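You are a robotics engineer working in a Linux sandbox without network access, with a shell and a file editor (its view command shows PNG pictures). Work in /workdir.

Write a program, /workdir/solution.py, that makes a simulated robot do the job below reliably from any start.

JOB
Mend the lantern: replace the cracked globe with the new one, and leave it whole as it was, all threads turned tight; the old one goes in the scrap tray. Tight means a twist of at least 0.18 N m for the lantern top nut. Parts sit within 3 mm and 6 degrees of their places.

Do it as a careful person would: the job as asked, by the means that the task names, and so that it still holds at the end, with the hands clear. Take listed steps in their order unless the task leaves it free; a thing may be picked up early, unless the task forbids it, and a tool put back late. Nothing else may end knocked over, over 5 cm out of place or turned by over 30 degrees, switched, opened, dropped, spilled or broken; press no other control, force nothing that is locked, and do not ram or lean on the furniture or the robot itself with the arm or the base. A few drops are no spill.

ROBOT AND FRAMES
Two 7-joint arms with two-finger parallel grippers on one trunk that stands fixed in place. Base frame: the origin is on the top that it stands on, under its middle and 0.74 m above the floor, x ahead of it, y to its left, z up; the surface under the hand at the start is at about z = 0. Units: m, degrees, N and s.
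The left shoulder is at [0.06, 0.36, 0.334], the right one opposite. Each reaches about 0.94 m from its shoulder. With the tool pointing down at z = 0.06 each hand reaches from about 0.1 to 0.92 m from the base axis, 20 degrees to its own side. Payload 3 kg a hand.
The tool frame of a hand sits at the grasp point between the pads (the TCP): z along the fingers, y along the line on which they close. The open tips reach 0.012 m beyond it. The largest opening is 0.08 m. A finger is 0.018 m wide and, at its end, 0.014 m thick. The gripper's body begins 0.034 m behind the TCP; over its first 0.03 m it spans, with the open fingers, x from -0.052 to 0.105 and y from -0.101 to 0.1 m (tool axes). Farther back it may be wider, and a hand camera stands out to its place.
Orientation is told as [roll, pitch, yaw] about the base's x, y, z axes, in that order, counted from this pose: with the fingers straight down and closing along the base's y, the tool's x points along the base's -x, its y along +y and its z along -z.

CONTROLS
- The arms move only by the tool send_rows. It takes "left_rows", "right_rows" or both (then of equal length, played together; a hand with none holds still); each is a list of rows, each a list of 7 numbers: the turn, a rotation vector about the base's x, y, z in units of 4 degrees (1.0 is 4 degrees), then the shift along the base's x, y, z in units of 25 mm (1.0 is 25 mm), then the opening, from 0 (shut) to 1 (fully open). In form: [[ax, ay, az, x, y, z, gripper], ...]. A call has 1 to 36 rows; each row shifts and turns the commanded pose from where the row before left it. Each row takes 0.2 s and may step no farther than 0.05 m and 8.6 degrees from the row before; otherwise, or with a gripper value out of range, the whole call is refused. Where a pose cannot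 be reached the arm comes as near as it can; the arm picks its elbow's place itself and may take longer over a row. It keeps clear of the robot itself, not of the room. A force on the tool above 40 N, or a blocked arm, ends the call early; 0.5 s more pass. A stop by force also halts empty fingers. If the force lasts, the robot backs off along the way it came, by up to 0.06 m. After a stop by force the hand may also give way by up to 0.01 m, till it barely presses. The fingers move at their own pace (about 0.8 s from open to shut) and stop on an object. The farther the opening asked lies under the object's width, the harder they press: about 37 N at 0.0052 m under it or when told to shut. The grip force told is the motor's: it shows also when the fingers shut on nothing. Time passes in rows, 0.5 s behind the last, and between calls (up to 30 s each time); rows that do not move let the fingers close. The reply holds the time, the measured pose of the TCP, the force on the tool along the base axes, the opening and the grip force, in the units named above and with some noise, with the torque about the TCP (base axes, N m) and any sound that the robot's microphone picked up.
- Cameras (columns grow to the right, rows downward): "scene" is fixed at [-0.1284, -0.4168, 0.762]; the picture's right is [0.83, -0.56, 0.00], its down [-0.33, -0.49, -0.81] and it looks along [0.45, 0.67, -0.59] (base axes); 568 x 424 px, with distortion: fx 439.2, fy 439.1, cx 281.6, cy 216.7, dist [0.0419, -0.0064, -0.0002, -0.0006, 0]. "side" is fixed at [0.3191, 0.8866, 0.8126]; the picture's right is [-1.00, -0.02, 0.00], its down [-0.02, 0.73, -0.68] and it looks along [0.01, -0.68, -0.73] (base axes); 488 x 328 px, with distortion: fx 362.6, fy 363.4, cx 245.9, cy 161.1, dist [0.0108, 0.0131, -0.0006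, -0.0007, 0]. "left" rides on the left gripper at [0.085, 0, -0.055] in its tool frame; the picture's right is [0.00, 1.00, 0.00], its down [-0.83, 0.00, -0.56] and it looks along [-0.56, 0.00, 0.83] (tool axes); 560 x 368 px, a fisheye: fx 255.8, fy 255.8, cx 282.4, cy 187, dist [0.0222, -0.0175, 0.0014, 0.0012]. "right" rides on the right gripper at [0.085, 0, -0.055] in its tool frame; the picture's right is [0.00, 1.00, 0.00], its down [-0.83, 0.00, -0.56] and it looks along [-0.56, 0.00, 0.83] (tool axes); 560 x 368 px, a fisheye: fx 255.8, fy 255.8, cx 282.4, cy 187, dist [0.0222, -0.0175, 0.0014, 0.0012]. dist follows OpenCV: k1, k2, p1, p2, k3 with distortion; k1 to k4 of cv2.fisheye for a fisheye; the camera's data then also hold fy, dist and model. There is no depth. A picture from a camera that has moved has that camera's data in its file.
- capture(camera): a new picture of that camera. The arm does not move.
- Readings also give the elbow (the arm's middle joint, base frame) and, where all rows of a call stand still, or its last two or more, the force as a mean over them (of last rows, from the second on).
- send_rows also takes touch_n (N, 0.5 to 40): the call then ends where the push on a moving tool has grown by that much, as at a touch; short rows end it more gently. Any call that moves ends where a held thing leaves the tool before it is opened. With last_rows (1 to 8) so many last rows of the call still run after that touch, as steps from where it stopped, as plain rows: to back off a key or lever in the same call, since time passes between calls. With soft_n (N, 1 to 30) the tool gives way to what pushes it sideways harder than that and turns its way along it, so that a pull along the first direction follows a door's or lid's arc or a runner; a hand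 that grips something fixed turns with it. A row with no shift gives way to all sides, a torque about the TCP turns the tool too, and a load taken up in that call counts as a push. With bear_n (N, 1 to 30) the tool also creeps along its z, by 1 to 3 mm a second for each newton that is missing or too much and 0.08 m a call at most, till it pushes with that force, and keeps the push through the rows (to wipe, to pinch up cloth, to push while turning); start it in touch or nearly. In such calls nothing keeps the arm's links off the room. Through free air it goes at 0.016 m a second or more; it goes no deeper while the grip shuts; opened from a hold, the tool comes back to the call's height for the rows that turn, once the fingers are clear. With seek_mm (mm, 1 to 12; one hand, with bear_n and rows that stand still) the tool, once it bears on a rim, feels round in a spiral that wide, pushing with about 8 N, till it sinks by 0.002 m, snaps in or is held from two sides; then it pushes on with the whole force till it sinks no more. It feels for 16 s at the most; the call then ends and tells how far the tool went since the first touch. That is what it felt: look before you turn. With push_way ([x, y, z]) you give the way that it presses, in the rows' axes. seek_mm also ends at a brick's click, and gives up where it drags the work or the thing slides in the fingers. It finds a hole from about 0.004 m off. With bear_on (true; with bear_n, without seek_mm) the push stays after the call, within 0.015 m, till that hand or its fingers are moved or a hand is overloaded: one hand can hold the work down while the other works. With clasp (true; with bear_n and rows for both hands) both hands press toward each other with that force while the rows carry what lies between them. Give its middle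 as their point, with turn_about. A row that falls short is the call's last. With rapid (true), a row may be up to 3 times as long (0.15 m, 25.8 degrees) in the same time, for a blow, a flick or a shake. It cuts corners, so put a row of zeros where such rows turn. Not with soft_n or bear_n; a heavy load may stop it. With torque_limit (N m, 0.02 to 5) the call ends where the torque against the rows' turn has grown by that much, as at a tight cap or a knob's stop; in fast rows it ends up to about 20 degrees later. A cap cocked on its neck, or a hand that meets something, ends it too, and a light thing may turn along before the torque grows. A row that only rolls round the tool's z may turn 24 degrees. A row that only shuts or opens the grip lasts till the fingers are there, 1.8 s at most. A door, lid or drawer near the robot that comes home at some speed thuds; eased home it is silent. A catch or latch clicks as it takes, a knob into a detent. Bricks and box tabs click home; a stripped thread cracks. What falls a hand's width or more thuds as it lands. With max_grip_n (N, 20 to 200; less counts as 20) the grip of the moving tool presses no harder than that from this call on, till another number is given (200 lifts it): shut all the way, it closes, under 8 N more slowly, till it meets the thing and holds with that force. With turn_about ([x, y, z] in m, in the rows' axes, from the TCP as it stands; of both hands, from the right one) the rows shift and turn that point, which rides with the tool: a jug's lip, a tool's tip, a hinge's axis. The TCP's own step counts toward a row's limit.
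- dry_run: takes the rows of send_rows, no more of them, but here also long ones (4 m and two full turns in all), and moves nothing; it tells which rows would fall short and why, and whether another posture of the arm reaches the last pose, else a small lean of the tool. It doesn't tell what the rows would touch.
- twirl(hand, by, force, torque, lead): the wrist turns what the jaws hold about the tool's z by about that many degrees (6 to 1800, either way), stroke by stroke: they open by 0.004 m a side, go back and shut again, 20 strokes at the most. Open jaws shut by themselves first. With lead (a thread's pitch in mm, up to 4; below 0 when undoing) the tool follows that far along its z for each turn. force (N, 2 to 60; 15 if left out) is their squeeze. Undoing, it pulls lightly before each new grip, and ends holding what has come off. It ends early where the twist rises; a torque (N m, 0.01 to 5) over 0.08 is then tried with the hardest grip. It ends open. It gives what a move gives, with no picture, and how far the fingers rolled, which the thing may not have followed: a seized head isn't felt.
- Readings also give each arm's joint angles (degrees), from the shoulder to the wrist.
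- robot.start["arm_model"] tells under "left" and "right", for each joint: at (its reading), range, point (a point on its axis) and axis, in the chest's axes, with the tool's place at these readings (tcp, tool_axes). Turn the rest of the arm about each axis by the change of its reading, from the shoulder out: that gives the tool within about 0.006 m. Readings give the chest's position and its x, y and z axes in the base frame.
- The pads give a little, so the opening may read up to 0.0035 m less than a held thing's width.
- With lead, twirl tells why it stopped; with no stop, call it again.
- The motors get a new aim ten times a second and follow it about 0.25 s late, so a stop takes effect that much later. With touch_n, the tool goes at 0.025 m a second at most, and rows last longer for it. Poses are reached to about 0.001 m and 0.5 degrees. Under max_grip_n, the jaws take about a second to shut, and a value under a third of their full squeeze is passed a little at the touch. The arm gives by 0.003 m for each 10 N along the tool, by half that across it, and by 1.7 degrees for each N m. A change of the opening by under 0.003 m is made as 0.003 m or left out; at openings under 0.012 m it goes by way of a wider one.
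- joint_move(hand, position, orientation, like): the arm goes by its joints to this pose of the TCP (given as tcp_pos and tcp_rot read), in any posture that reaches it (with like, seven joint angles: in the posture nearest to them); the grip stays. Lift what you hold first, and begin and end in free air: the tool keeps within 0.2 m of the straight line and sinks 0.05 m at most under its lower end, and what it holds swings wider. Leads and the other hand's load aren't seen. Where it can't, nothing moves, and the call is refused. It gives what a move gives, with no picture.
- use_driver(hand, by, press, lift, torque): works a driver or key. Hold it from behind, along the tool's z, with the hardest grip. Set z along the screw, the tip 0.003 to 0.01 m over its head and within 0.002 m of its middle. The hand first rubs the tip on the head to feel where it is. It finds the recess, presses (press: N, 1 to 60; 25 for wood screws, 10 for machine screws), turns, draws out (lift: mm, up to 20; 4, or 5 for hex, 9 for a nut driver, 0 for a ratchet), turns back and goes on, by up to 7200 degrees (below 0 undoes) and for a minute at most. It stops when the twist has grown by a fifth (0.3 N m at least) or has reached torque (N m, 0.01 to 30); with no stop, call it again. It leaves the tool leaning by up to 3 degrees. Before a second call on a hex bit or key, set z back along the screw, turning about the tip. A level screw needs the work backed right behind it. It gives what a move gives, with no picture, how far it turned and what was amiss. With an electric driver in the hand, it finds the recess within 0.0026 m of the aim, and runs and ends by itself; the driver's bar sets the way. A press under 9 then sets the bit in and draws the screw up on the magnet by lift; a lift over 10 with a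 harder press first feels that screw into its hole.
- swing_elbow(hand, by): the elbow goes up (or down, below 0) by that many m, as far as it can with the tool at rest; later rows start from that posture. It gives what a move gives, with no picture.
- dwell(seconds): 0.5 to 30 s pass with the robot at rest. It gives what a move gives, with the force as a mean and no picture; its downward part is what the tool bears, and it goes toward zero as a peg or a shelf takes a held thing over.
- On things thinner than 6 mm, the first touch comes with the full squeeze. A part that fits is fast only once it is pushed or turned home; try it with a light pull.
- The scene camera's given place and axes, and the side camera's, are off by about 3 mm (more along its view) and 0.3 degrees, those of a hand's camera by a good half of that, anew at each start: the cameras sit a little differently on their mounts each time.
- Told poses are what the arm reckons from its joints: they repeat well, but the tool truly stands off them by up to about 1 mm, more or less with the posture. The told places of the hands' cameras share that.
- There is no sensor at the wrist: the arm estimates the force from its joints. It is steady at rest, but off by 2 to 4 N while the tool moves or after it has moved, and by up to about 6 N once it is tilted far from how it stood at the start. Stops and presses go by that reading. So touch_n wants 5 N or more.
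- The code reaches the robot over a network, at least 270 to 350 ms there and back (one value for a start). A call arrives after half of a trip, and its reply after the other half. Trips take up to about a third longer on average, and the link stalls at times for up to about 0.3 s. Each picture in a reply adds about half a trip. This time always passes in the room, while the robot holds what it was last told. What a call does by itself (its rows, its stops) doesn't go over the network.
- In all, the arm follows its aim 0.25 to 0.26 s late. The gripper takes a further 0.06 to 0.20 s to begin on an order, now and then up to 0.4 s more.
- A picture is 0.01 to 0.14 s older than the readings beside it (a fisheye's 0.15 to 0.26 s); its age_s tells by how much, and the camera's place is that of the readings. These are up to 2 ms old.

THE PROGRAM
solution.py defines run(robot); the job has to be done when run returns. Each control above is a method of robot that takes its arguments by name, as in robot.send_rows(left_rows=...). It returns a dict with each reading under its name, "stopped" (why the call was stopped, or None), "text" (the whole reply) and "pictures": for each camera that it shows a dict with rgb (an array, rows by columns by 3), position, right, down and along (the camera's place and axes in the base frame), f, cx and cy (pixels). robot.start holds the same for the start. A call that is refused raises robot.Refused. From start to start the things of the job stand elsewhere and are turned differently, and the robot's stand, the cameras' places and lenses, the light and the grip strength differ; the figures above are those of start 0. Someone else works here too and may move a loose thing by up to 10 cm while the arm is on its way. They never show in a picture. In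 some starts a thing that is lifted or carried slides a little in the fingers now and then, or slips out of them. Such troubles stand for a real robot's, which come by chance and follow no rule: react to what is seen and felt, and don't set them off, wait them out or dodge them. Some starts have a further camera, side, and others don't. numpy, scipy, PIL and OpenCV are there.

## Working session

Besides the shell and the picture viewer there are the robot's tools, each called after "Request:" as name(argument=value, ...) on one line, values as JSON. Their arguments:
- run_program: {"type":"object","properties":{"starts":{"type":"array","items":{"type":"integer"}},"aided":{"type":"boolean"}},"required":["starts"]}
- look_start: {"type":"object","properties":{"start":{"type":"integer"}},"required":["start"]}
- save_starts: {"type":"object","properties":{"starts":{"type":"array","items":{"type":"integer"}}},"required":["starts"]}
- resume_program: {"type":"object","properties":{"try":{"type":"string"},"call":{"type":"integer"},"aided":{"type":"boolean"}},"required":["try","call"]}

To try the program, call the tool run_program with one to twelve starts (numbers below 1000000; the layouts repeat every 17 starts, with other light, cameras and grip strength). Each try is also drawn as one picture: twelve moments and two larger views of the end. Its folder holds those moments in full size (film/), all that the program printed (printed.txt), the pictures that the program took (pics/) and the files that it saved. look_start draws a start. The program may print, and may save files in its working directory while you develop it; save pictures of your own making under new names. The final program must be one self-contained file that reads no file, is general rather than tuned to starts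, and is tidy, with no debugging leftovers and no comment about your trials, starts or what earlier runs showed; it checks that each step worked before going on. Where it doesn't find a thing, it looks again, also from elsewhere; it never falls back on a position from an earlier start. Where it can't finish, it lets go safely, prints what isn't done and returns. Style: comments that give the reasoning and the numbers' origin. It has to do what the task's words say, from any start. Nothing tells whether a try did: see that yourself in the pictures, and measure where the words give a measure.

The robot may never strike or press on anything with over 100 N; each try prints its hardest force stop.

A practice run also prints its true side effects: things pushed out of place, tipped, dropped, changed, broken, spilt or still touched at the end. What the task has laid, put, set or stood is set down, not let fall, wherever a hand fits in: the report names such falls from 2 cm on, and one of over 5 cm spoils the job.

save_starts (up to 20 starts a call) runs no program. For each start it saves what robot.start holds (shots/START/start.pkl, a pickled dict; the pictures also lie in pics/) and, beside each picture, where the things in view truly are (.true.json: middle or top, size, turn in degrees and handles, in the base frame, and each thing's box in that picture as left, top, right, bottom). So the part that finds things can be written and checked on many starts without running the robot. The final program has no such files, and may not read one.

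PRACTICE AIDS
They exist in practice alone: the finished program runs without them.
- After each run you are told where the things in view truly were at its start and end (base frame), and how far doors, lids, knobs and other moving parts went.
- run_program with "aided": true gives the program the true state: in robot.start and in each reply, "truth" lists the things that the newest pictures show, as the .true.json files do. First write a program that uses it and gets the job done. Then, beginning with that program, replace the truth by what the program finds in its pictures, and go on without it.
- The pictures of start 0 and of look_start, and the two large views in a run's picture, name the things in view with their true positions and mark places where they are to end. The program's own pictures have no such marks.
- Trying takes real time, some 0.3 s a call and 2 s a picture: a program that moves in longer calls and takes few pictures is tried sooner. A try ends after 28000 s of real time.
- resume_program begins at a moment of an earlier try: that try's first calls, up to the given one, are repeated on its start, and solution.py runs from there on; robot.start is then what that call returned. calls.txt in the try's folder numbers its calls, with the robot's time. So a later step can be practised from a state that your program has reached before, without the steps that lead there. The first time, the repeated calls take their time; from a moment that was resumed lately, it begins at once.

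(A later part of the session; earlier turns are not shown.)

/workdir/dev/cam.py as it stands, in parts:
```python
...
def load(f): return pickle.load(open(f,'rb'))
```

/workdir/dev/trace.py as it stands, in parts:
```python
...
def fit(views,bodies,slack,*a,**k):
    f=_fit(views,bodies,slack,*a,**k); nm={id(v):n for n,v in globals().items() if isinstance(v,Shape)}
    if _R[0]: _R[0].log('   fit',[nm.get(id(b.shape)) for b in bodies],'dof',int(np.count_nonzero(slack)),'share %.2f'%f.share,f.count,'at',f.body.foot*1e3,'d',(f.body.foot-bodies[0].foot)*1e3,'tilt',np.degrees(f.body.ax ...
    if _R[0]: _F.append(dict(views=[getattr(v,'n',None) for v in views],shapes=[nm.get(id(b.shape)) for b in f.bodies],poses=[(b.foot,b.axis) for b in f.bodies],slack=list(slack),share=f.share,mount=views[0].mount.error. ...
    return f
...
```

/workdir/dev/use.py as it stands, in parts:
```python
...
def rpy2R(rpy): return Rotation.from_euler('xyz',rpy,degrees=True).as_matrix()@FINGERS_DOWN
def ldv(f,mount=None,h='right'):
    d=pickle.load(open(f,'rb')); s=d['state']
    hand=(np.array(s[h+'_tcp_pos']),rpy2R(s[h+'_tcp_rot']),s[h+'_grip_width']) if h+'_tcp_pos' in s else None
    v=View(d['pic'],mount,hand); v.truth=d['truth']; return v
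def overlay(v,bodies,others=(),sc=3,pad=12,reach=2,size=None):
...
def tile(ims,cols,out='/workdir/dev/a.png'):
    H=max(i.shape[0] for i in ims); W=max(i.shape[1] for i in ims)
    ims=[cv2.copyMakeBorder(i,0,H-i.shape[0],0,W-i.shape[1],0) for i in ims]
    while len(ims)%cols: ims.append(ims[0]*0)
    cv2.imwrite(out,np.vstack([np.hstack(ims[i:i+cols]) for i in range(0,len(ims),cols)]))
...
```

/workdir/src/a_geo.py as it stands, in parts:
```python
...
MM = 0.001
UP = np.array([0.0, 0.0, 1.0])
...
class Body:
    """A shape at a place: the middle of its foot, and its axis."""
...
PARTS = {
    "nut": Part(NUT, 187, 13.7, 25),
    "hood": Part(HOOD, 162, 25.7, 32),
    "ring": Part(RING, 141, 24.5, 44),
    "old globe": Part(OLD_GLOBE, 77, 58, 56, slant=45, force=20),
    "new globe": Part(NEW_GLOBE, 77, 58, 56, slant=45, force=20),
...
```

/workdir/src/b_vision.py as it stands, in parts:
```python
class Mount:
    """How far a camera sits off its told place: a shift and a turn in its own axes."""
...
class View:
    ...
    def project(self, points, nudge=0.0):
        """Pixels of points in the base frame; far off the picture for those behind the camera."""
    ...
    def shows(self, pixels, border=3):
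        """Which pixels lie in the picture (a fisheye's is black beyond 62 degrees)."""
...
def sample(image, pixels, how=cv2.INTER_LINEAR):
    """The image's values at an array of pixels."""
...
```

View /workdir/start0/pics/000_scene.png

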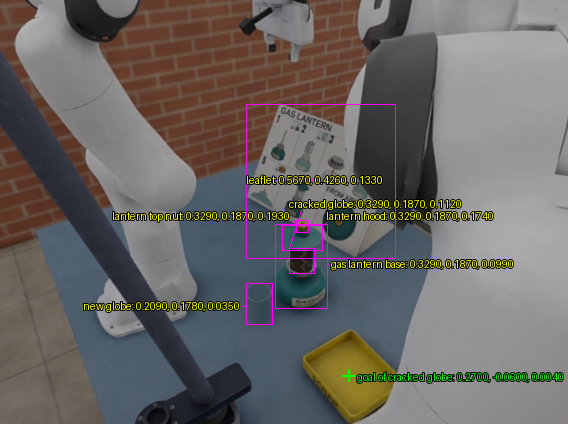

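```bash
cd /workdir && ls runs && ls runs/012_start0 | head -30 && cat shots/0/pics/000_scene.true.json 2>/dev/null | head -60; ls shots/0 shots/0/pics; nproc; free -g
```

```text
002_start0
003_start0
004_start0
005_start0
006_start0
007_start1
007_start12
007_start2
007_start3
007_start4
007_start5
008_start0
009_start0
010_start0
010_start2
011_start0
011_start2
011_start7
012_start0
012_start1
012_start10
012_start11
012_start13
012_start14
012_start2
012_start3
012_start4
012_start6
012_start8
012_start9
013_start0
014_start0
015_start0
016_start0
calls.txt
film
film.png
fits.pkl
log.txt
pics
printed.txt
solution.py
state.pkl
v0002.pkl
v0010.pkl
v0012.pkl
v0014.pkl
v0016.pkl
v0022.pkl
v0030.pkl
v0037.pkl
v0043.pkl
v0050.pkl
v0056.pkl
v0063.pkl
v0070.pkl
v0084.pkl
v0094.pkl
v0105.pkl
v0109.pkl
v0117.pkl
v0128.pkl
v0132.pkl
v0140.pkl
{"time_s": 0.0, "things": [{"name": "gas lantern base", "centre": [0.329, 0.187, 0.099], "size": [0.12, 0.12, 0.197], "yaw": -11.0, "tilt": 0, "foot_top_z": [0.0, 0.197], "box": [275, 224, 327, 308]}, {"name": "new globe", "centre": [0.209, 0.178, 0.035], "size": [0.056, 0.056, 0.07], "yaw": -62.0, "tilt": 0, "foot_top_z": [0.0, 0.07], "box": [246, 283, 272, 324]}, {"name": "lantern hood", "centre": [0.329, 0.187, 0.174], "size": [0.088, 0.088, 0.025], "yaw": -11.0, "tilt": 0, "foot_top_z": [0.162, 0.187], "box": [282, 225, 322, 250]}, {"name": "lantern top nut", "centre": [0.329, 0.187, 0.193], "size": [0.026, 0.025, 0.013], "yaw": -11.0, "tilt": 0, "foot_top_z": [0.187, 0.2], "box": [296, 220, 308, 232]}, {"name": "cracked globe", "centre": [0.329, 0.187, 0.112], "size": [0.056, 0.056, 0.07], "yaw": -11.0, "tilt": 0, "foot_top_z": [0.077, 0.147], "box": [289, 248, 314, 273]}, {"name": "scrap tray", "top": [0.27, -0.06, 0.004], "size":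 [0.14, 0.12], "yaw": -90.0}, {"name": "leaflet", "centre": [0.567, 0.426, 0.133], "size": [0.42, 0.193, 0.265], "yaw": -78.0, "tilt": 0, "foot_top_z": [0.0, 0.265], "box": [246, 104, 395, 258]}]}shots/0:
pics
start.pkl

shots/0/pics:
000_left.json
000_left.png
000_left.true.json
000_right.json
000_right.png
000_right.true.json
000_scene.json
000_scene.png
000_scene.true.json
000_side.json
000_side.png
000_side.true.json
2
               total        used        free      shared  buff/cache   available
Mem:               3           0           3           0           0           3
Swap:              0           0           0
```

```bash
cd /workdir && python3 -c "
import cv2,glob,pickle,numpy as np
ims=[]
for f in ['runs/012_start0/v0010.pkl','runs/012_start0/v0016.pkl','runs/012_start2/v0016.pkl','runs/012_start2/v0010.pkl']:
    try: d=pickle.load(open(f,'rb')); ims.append(np.asarray(d['pic']['rgb'])[:,:,::-1].astype(np.uint8))
    except Exception as e: print(e)
while len(ims)<4: ims.append(ims[0]*0)
im=np.vstack([np.hstack(ims[:2]),np.hstack(ims[2:])])
cv2.imwrite('dev/a.png',cv2.resize(im,None,fx=1.5,fy=1.5,interpolation=cv2.INTER_CUBIC))
"
```

```text
(no output)
```

View /workdir/dev/a.png

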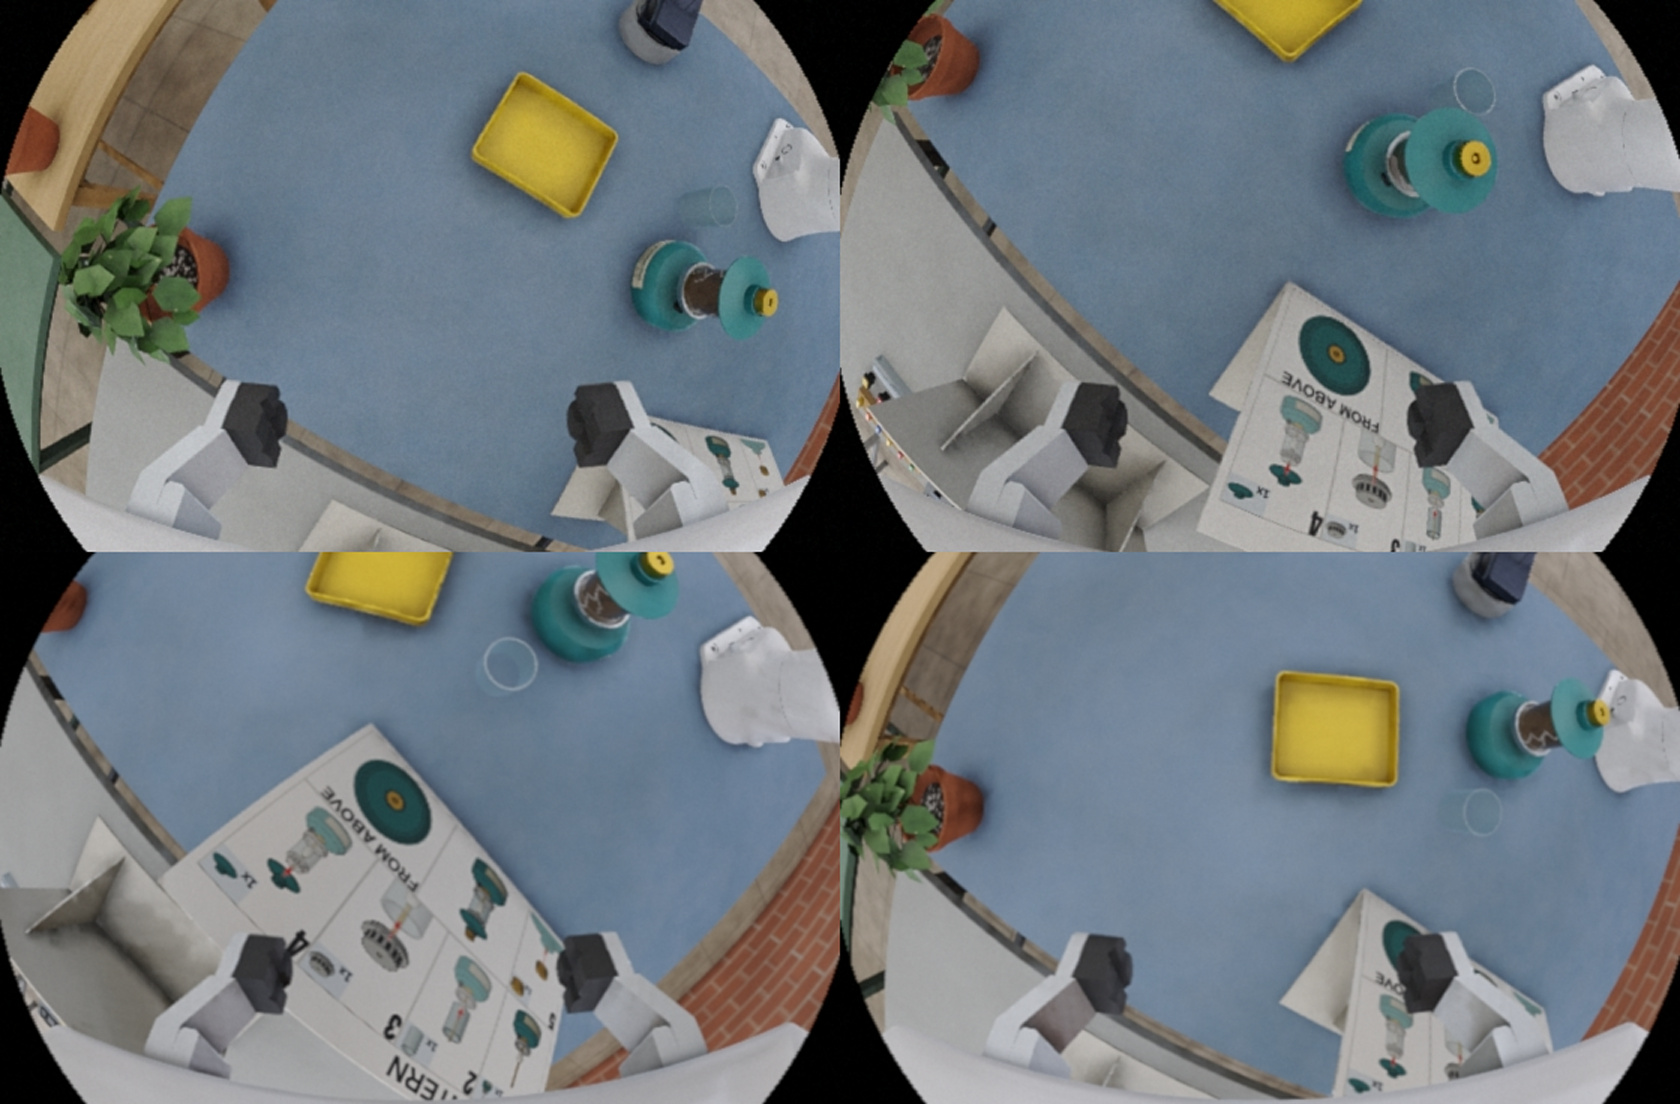

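```bash
cd /workdir && cat > dev/t5.py <<'EOF'
exec(open('/workdir/dev/use.py').read())
import json
for s in range(17):
    T={}
    for f in glob.glob(f'/workdir/shots/{s}/pics/*.true.json'):
        for t in json.load(open(f))['things']: T[t['name']]=t
    def g(n):
        t=T.get(n); 
        return None if t is None else np.array(t.get('centre',t.get('top'))[:2])
    b,gl,tr,lf,pl=g('gas lantern base'),g('new globe'),g('scrap tray'),g('leaflet'),g('potted parsley')
    L=np.array([.06,.36]);R=np.array([.06,-.36]); d=lambda a,b: -1 if a is None else round(float(np.linalg.norm(a-b)),2)
    print(s,'lantern',b,'dL',d(b,L),'dR',d(b,R),'| globe',gl,'dL',d(gl,L),'dLant',d(gl,b),'| tray',tr,'| leaf',lf,T.get('leaflet',{}).get('yaw'),'| plant',pl,len(glob.glob(f'/workdir/shots/{s}/pics/*.png')))
# slides
for run in sorted(glob.glob('/workdir/runs/012_*'))+['/workdir/runs/011_start7']:
    prev={}
    for f in sorted(glob.glob(run+'/v*.pkl')):
        d=pickle.load(open(f,'rb')); s=d['state']
        if s['right_grip_force']<5: prev={}; continue
        R=rpy2R(s['right_tcp_rot']); p=np.array(s['right_tcp_pos'])
        for n,t in d.get('fresh',d['truth']).items():
            if 'centre' in t and np.linalg.norm(t['centre']-p)<0.035 and 'base' not in n:
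                c=R.T@(t['centre']-p)*1e3
                if n in prev and abs(c-prev[n][0]).max()>1.5 or t['tilt']>2: print(run[-11:],f[-8:-4],n,c,prev.get(n),t['tilt'])
                prev[n]=(c,t['tilt'])
EOF
python3 dev/t5.py
```

```text
0 lantern [0.33 0.19] dL 0.32 dR 0.61 | globe [0.21 0.18] dL 0.24 dLant 0.12 | tray [ 0.27 -0.06] | leaf [0.57 0.43] -78.0 | plant None 4
1 lantern [0.28 0.08] dL 0.36 dR 0.49 | globe [0.12 0.2 ] dL 0.17 dLant 0.19 | tray [ 0.27 -0.16] | leaf [0.61 0.33] -87.0 | plant None 4
2 lantern [0.21 0.12] dL 0.28 dR 0.5 | globe [0.34 0.1 ] dL 0.38 dLant 0.13 | tray [ 0.34 -0.09] | leaf [0.6  0.24] -94.0 | plant None 4
3 lantern [0.38 0.16] dL 0.38 dR 0.61 | globe [0.21 0.28] dL 0.18 dLant 0.2 | tray [ 0.27 -0.06] | leaf [0.59 0.45] -95.0 | plant None 4
4 lantern [0.28 0.11] dL 0.33 dR 0.52 | globe [0.22 0.18] dL 0.24 dLant 0.09 | tray [ 0.27 -0.16] | leaf [0.56 0.24] -77.0 | plant None 4
5 lantern [0.55 0.17] dL 0.52 dR 0.72 | globe [0.41 0.01] dL 0.49 dLant 0.21 | tray [0.38 0.31] | leaf None None | plant None 4
6 lantern [0.2 0.1] dL 0.3 dR 0.48 | globe [0.28 0.17] dL 0.29 dLant 0.11 | tray [ 0.32 -0.11] | leaf [0.61 0.37] -100.0 | plant None 4
7 lantern [0.3  0.07] dL 0.38 dR 0.49 | globe [0.27 0.2 ] dL 0.26 dLant 0.13 | tray [ 0.27 -0.16] | leaf [0.53 0.25] -89.0 | plant None 4
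8 lantern [0.27 0.07] dL 0.36 dR 0.48 | globe [0.44 0.15] dL 0.43 dLant 0.19 | tray [ 0.32 -0.21] | leaf [0.63 0.3 ] -101.0 | plant [ 0.68 -0.53] 4
9 lantern [0.27 0.08] dL 0.35 dR 0.49 | globe [0.38 0.07] dL 0.44 dLant 0.11 | tray [ 0.26 -0.15] | leaf [0.62 0.2 ] -104.0 | plant None 4
10 lantern [0.31 0.14] dL 0.33 dR 0.56 | globe [0.24 0.34] dL 0.19 dLant 0.21 | tray [ 0.27 -0.06] | leaf [0.61 0.33] -90.0 | plant [ 0.63 -0.38] 4
11 lantern [0.38 0.18] dL 0.36 dR 0.63 | globe [0.41 0.28] dL 0.36 dLant 0.11 | tray [ 0.32 -0.06] | leaf [0.62 0.27] -85.0 | plant None 4
12 lantern [0.19 0.14] dL 0.26 dR 0.51 | globe [0.49 0.17] dL 0.46 dLant 0.3 | tray [ 0.27 -0.16] | leaf [0.6  0.24] -81.0 | plant None 4
13 lantern [0.2  0.09] dL 0.3 dR 0.47 | globe [0.29 0.15] dL 0.32 dLant 0.11 | tray [ 0.35 -0.14] | leaf [0.56 0.24] -70.0 | plant None 4
14 lantern [0.24 0.13] dL 0.29 dR 0.52 | globe [0.27 0.22] dL 0.25 dLant 0.09 | tray [ 0.22 -0.21] | leaf [0.52 0.28] -98.0 | plant None 4
15 lantern [0.27 0.08] dL 0.35 dR 0.49 | globe [0.38 0.15] dL 0.38 dLant 0.13 | tray [ 0.32 -0.19] | leaf [0.65 0.21] -98.0 | plant None 4
16 lantern [0.32 0.12] dL 0.36 dR 0.54 | globe [0.41 0.21] dL 0.38 dLant 0.13 | tray [ 0.32 -0.21] | leaf [0.67 0.19] -92.0 | plant None 4
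012_start10 0216 new globe [-13.54   0.14  19.1 ] (array([-14.87,  -0.54,  17.37]), 0) 1
012_start14 0273 lantern top nut [0.23 0.22 4.  ] (array([ 2.33, -0.04,  7.2 ]), 0) 0
/012_start9 0150 vent ring [ 0.3 -0.3 20.1] (array([-0.92,  0.17, 13.9 ]), 0) 0
/012_start9 0291 lantern top nut [-0.29  0.26  9.1 ] (array([-0.4 ,  0.19,  7.1 ]), 0) 0
```

```bash
cd /workdir && cat > dev/t6.py <<'EOF'
exec(open('/workdir/dev/use.py').read())
import sys
run='/workdir/runs/'+sys.argv[1]
F=pickle.load(open(run+'/fits.pkl','rb'))
ims=[]; last=None
for f in F:
    if len(f['views'])!=1 or f['shapes'][0] not in sys.argv[2].split(','): continue
    if (f['views'],f['shapes'][0])==last: continue
    last=(f['views'],f['shapes'][0])
    m=Mount(); m.error=f['mount']; v=ldv(run+'/v%04d.pkl'%f['views'][0],m)
    B=[Body(globals()[n],*p) for n,p in zip(f['shapes'],f['poses'])]; O=[Body(globals()[n],a,b) for n,a,b in f['others']]
    im=overlay(v,B,O,size=440,pad=int(sys.argv[3]) if len(sys.argv)>3 else 12); cv2.putText(im,'%d %s %.2f'%(f['views'][0],f['shapes'][0],f['share']),(4,16),0,0.55,(255,255,255),1); ims.append(im)
tile(ims[:12],4)
EOF
python3 dev/t6.py 012_start0 NUT,HOOD
```

```text
(no output)
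```

View /workdir/dev/a.png

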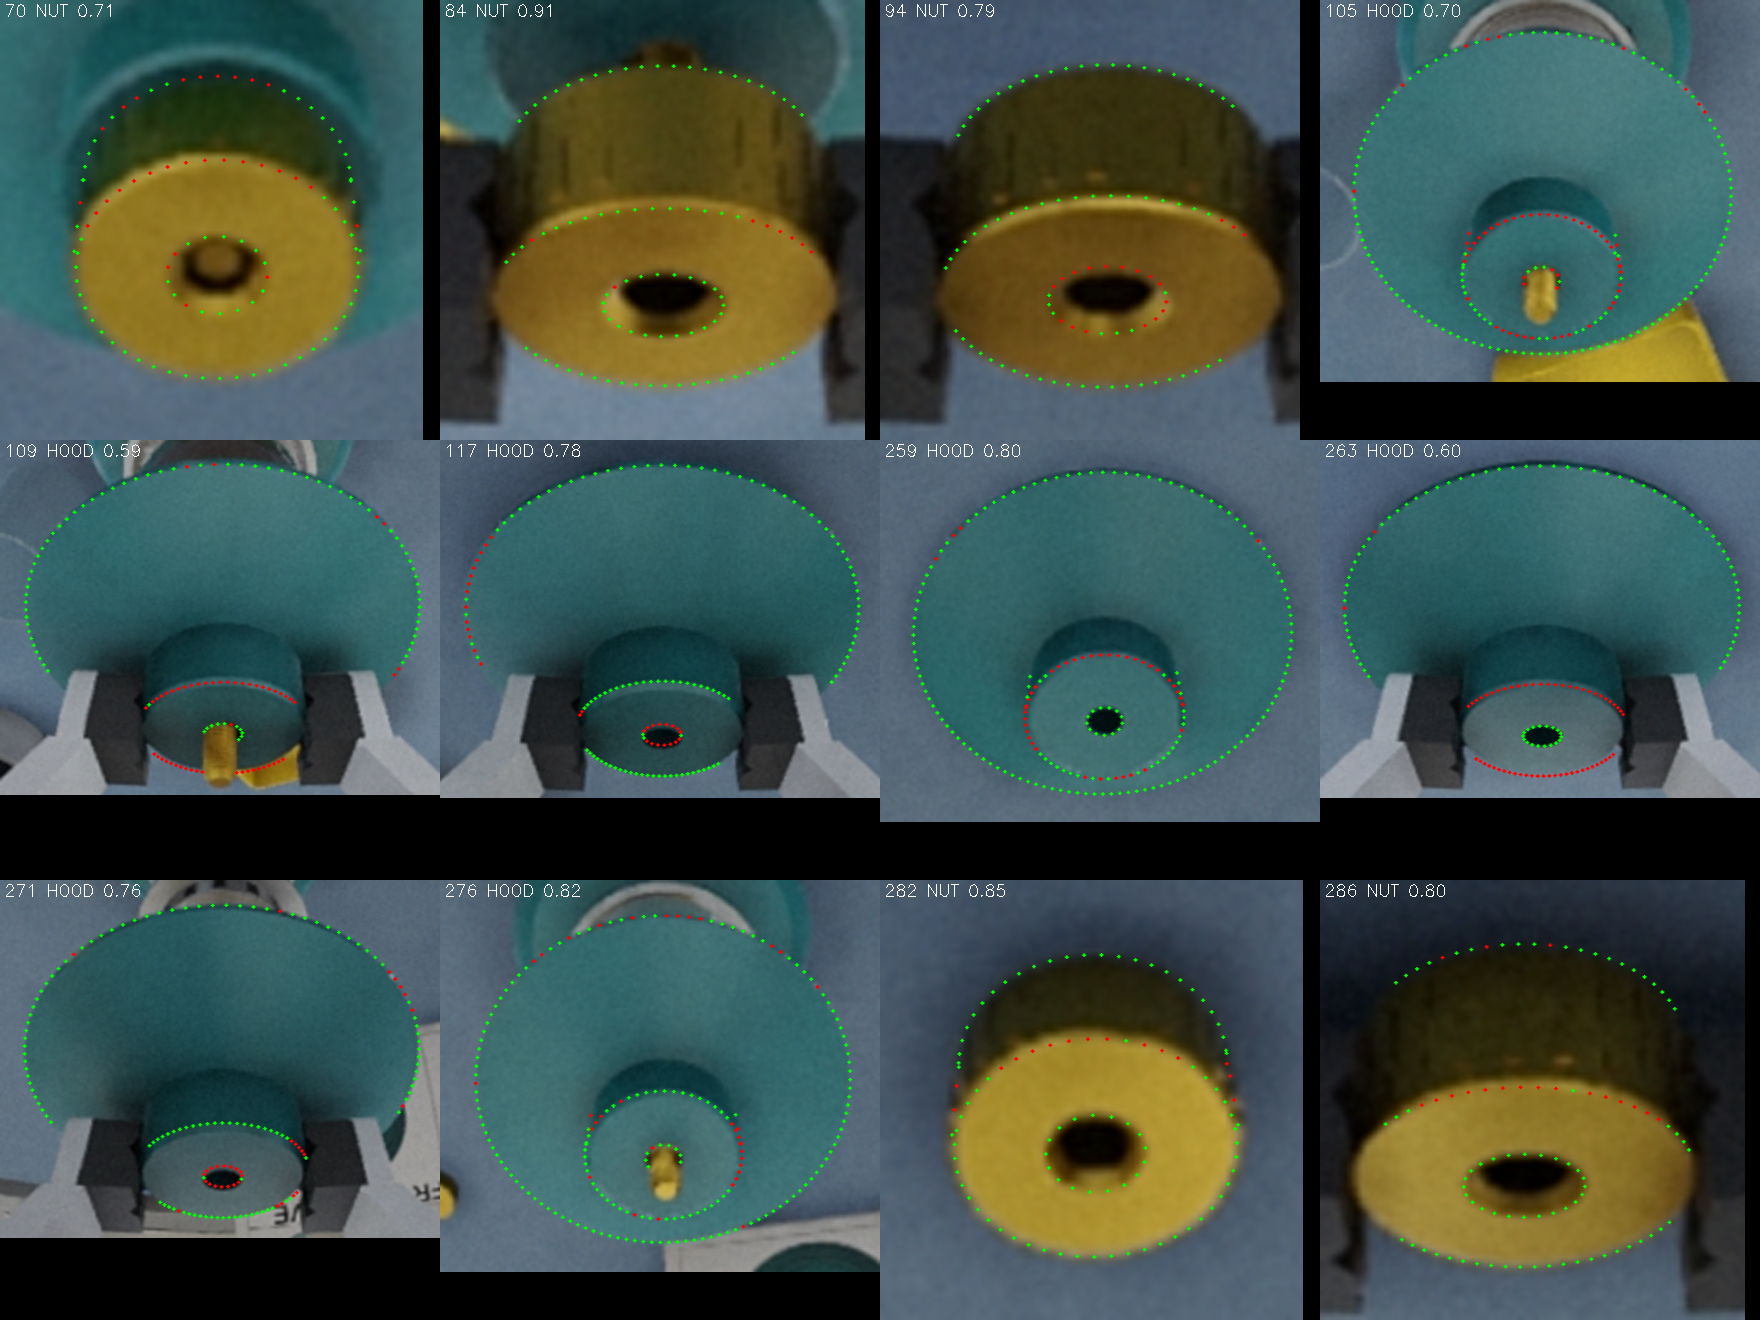

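```bash
cd /workdir && cat > dev/data.py <<'EOF'
exec(open('/workdir/dev/use.py').read())
NAMES={'NUT':'lantern top nut','HOOD':'lantern hood','RING':'vent ring','NEW_GLOBE':'new globe','OLD_GLOBE':'cracked globe','BASE':'gas lantern base'}
def cases(shape,runs=None,most=400):
    """(view, body at true pose, others, gripped) for views in which the shape was fitted"""
    out=[]
    for run in runs or sorted(glob.glob('/workdir/runs/012_*')):
        F=pickle.load(open(run+'/fits.pkl','rb')); done=set()
        for f in F:
            if len(f['views'])!=1 or f['shapes'][0]!=shape or f['views'][0] in done: continue
            n=f['views'][0]; done.add(n); m=Mount(); m.error=f['mount']; v=ldv(run+'/v%04d.pkl'%n,m); v.tag=run[-7:]+':%d'%n
            B={}
            for k,nm in NAMES.items():
                t=v.truth.get(nm)
                if t is None: continue
                sh=globals()[k]; c=np.array(t['centre']); foot=c-sh.height/2*UP
                seats=[0,0.004]+[p.seat for p in PARTS.values() if p.shape is sh]
                z=min(seats,key=lambda s:abs(s-foot[2])); rest=abs(z-foot[2])<0.0008 and t['tilt']==0
                if rest: foot[2]=z
                B[k]=Body(sh,foot); B[k].rest=rest
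            if shape in B: out.append((v,B[shape],[b for k,b in B.items() if k!=shape]))
            v.rgb=v.rgb.astype(np.uint8)
    return out[:most]
EOF
cat > dev/t7.py <<'EOF'
exec(open('/workdir/dev/data.py').read())
# edge energy over the (r,z) plane, near side and far side apart
ims=[]
for shape,R,Z,st in(('NUT',(0,16),(-3,17),.1),('HOOD',(0,48),(-3,29),.2),('RING',(0,34),(-3,25),.15),('BASE',(0,66),(-3,95),.4)):
    C=[c for c in cases(shape) if c[1].rest][:70]; r,z=np.meshgrid(np.arange(*R,st)*MM,np.arange(*Z,st)[::-1]*MM); acc=np.zeros(r.shape); cnt=np.zeros(r.shape)+1e-9
    for v,b,o in C:
        u=v.rgb; v.rgb=u.astype(np.float32)
        f=fit([v],[b],[.001,.001,0,0,0,0],others=o,reaches=(3,2,2)); b=f.body
        g=np.sqrt(sum((ndimage.gaussian_filter(v.rgb,(.7,.7,0),order=k)**2).sum(2) for k in((0,1,0),(1,0,0)))); g=np.minimum(g,8)
        for a in np.linspace(0,2*np.pi,24,False):
            p=b.foot+np.stack([r*np.cos(a),r*np.sin(a),z],-1); px=v.project(p); acc+=sample(g,px)*v.shows(px); cnt+=v.shows(px)
        v.rgb=u
    e=acc/cnt; e=(e-e.min())/(e.max()-e.min()); k=760/max(e.shape); im=cv2.resize(cv2.applyColorMap((e*255).astype(np.uint8),cv2.COLORMAP_VIRIDIS),None,fx=k,fy=k)
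    sh=globals()[shape]; P=lambda rr,zz:(int((rr/MM-R[0])/st*k+k/2),int((z[0,0]-zz)/MM/st*k+k/2))
    for i in range(len(sh.r)-1): cv2.line(im,P(sh.r[i],sh.z[i]),P(sh.r[i+1],sh.z[i+1]),(0,0,255),1)
    mx=(e==ndimage.maximum_filter(e,9))&(e>.3); print(shape,len(C),[(round(r[i,j]/MM,1),round(z[i,j]/MM,1),round(e[i,j],2)) for i,j in zip(*np.nonzero(mx))])
    ims.append(im)
tile(ims,2)
EOF
python3 dev/t7.py | sed 's/np.float64//g'; python3 dev/t6.py 012_start0 RING,BASE 25; cp dev/a.png dev/b.png;  python3 dev/t7.py >/dev/null
```

```text
NUT 22 [((8.0), (16.9), (0.48)), ((0.0), (15.9), (1.0)), ((0.0), (14.6), (0.96)), ((13.0), (13.0), (1.0)), ((3.3), (12.4), (1.0)), ((1.4), (10.0), (0.89)), ((15.9), (7.3), (0.66)), ((0.0), (7.2), (0.81)), ((4.8), (7.0), (0.44)), ((2.9), (5.3), (0.43)), ((8.4), (4.9), (0.58)), ((6.5), (1.2), (0.56)), ((5.9), (0.2), (0.55)), ((12.8), (0.1), (0.74)), ((12.0), (-1.4), (0.73)), ((0.0), (-3.0), (0.5)), ((1.8), (-3.0), (0.46))]
HOOD 38 [((25.6), (28.8), (0.35)), ((0.0), (27.8), (0.92)), ((26.0), (27.6), (0.35)), ((27.0), (25.4), (0.33)), ((3.4), (25.2), (1.0)), ((16.0), (24.4), (0.87)), ((22.6), (23.8), (0.33)), ((0.2), (22.6), (0.91)), ((26.4), (20.8), (0.34)), ((8.4), (17.8), (0.38)), ((11.2), (15.8), (0.45)), ((5.4), (15.6), (0.37)), ((1.8), (12.6), (0.37)), ((19.8), (12.6), (0.4)), ((0.0), (11.4), (0.42)), ((16.0), (11.4), (0.64)), ((8.4), (11.0), (0.42)), ((18.8), (10.8), (0.4)), ((38.0), (10.6), (0.31)), ((5.8), (7.4), (0.38)), ((43.8), (2.4), (0.85)), ((0.0), (0.2), (0.61)), ((2.0), (-3.0), (0.5)), ((8.2), (-3.0), (0.37))]
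RING 40 [((32.4), (24.9), (0.4)), ((0.0), (23.7), (0.91)), ((31.8), (22.3), (0.38)), ((3.3), (21.7), (1.0)), ((22.2), (21.4), (0.99)), ((30.2), (20.8), (0.4)), ((0.0), (19.2), (0.94)), ((31.3), (16.0), (0.51)), ((22.3), (11.5), (0.59)), ((29.2), (9.6), (0.81)), ((21.9), (8.5), (0.56)), ((18.8), (6.7), (0.52)), ((19.6), (5.8), (0.52)), ((20.7), (4.6), (0.55)), ((30.8), (3.6), (0.54)), ((17.0), (2.5), (0.5)), ((19.3), (1.6), (0.53)), ((26.2), (1.6), (0.54)), ((18.3), (1.0), (0.53)), ((0.0), (0.9), (0.41)), ((15.4), (0.6), (0.5)), ((30.4), (-0.8), (0.49)), ((24.4), (-0.9), (0.53)), ((16.3), (-1.8), (0.54)), ((20.2), (-2.4), (0.52)), ((17.8), (-2.8), (0.51)), ((4.6), (-3.0), (0.33)), ((6.8), (-3.0), (0.31)), ((12.2), (-3.0), (0.48)), ((15.8), (-3.0), (0.54)), ((24.8), (-3.0), (0.53))]
BASE 70 [((10.8), (94.6), (0.41)), ((26.0), (92.6), (0.59)), ((0.0), (91.8), (0.47)), ((46.0), (89.4), (0.46)), ((47.6), (83.4), (0.46)), ((34.4), (82.6), (0.85)), ((0.0), (79.4), (0.59)), ((0.0), (73.8), (0.58)), ((32.0), (66.2), (0.77)), ((28.4), (65.8), (0.77)), ((29.2), (57.0), (0.81)), ((14.0), (47.0), (0.38)), ((50.8), (46.2), (0.84)), ((61.6), (24.2), (1.0)), ((7.2), (21.4), (0.52)), ((48.0), (18.6), (0.43)), ((54.8), (18.2), (0.38)), ((20.4), (17.8), (0.56)), ((0.0), (11.0), (0.64)), ((2.4), (6.6), (0.61)), ((65.6), (3.4), (0.76)), ((7.2), (-3.0), (0.76)), ((44.0), (-3.0), (0.48))]
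```

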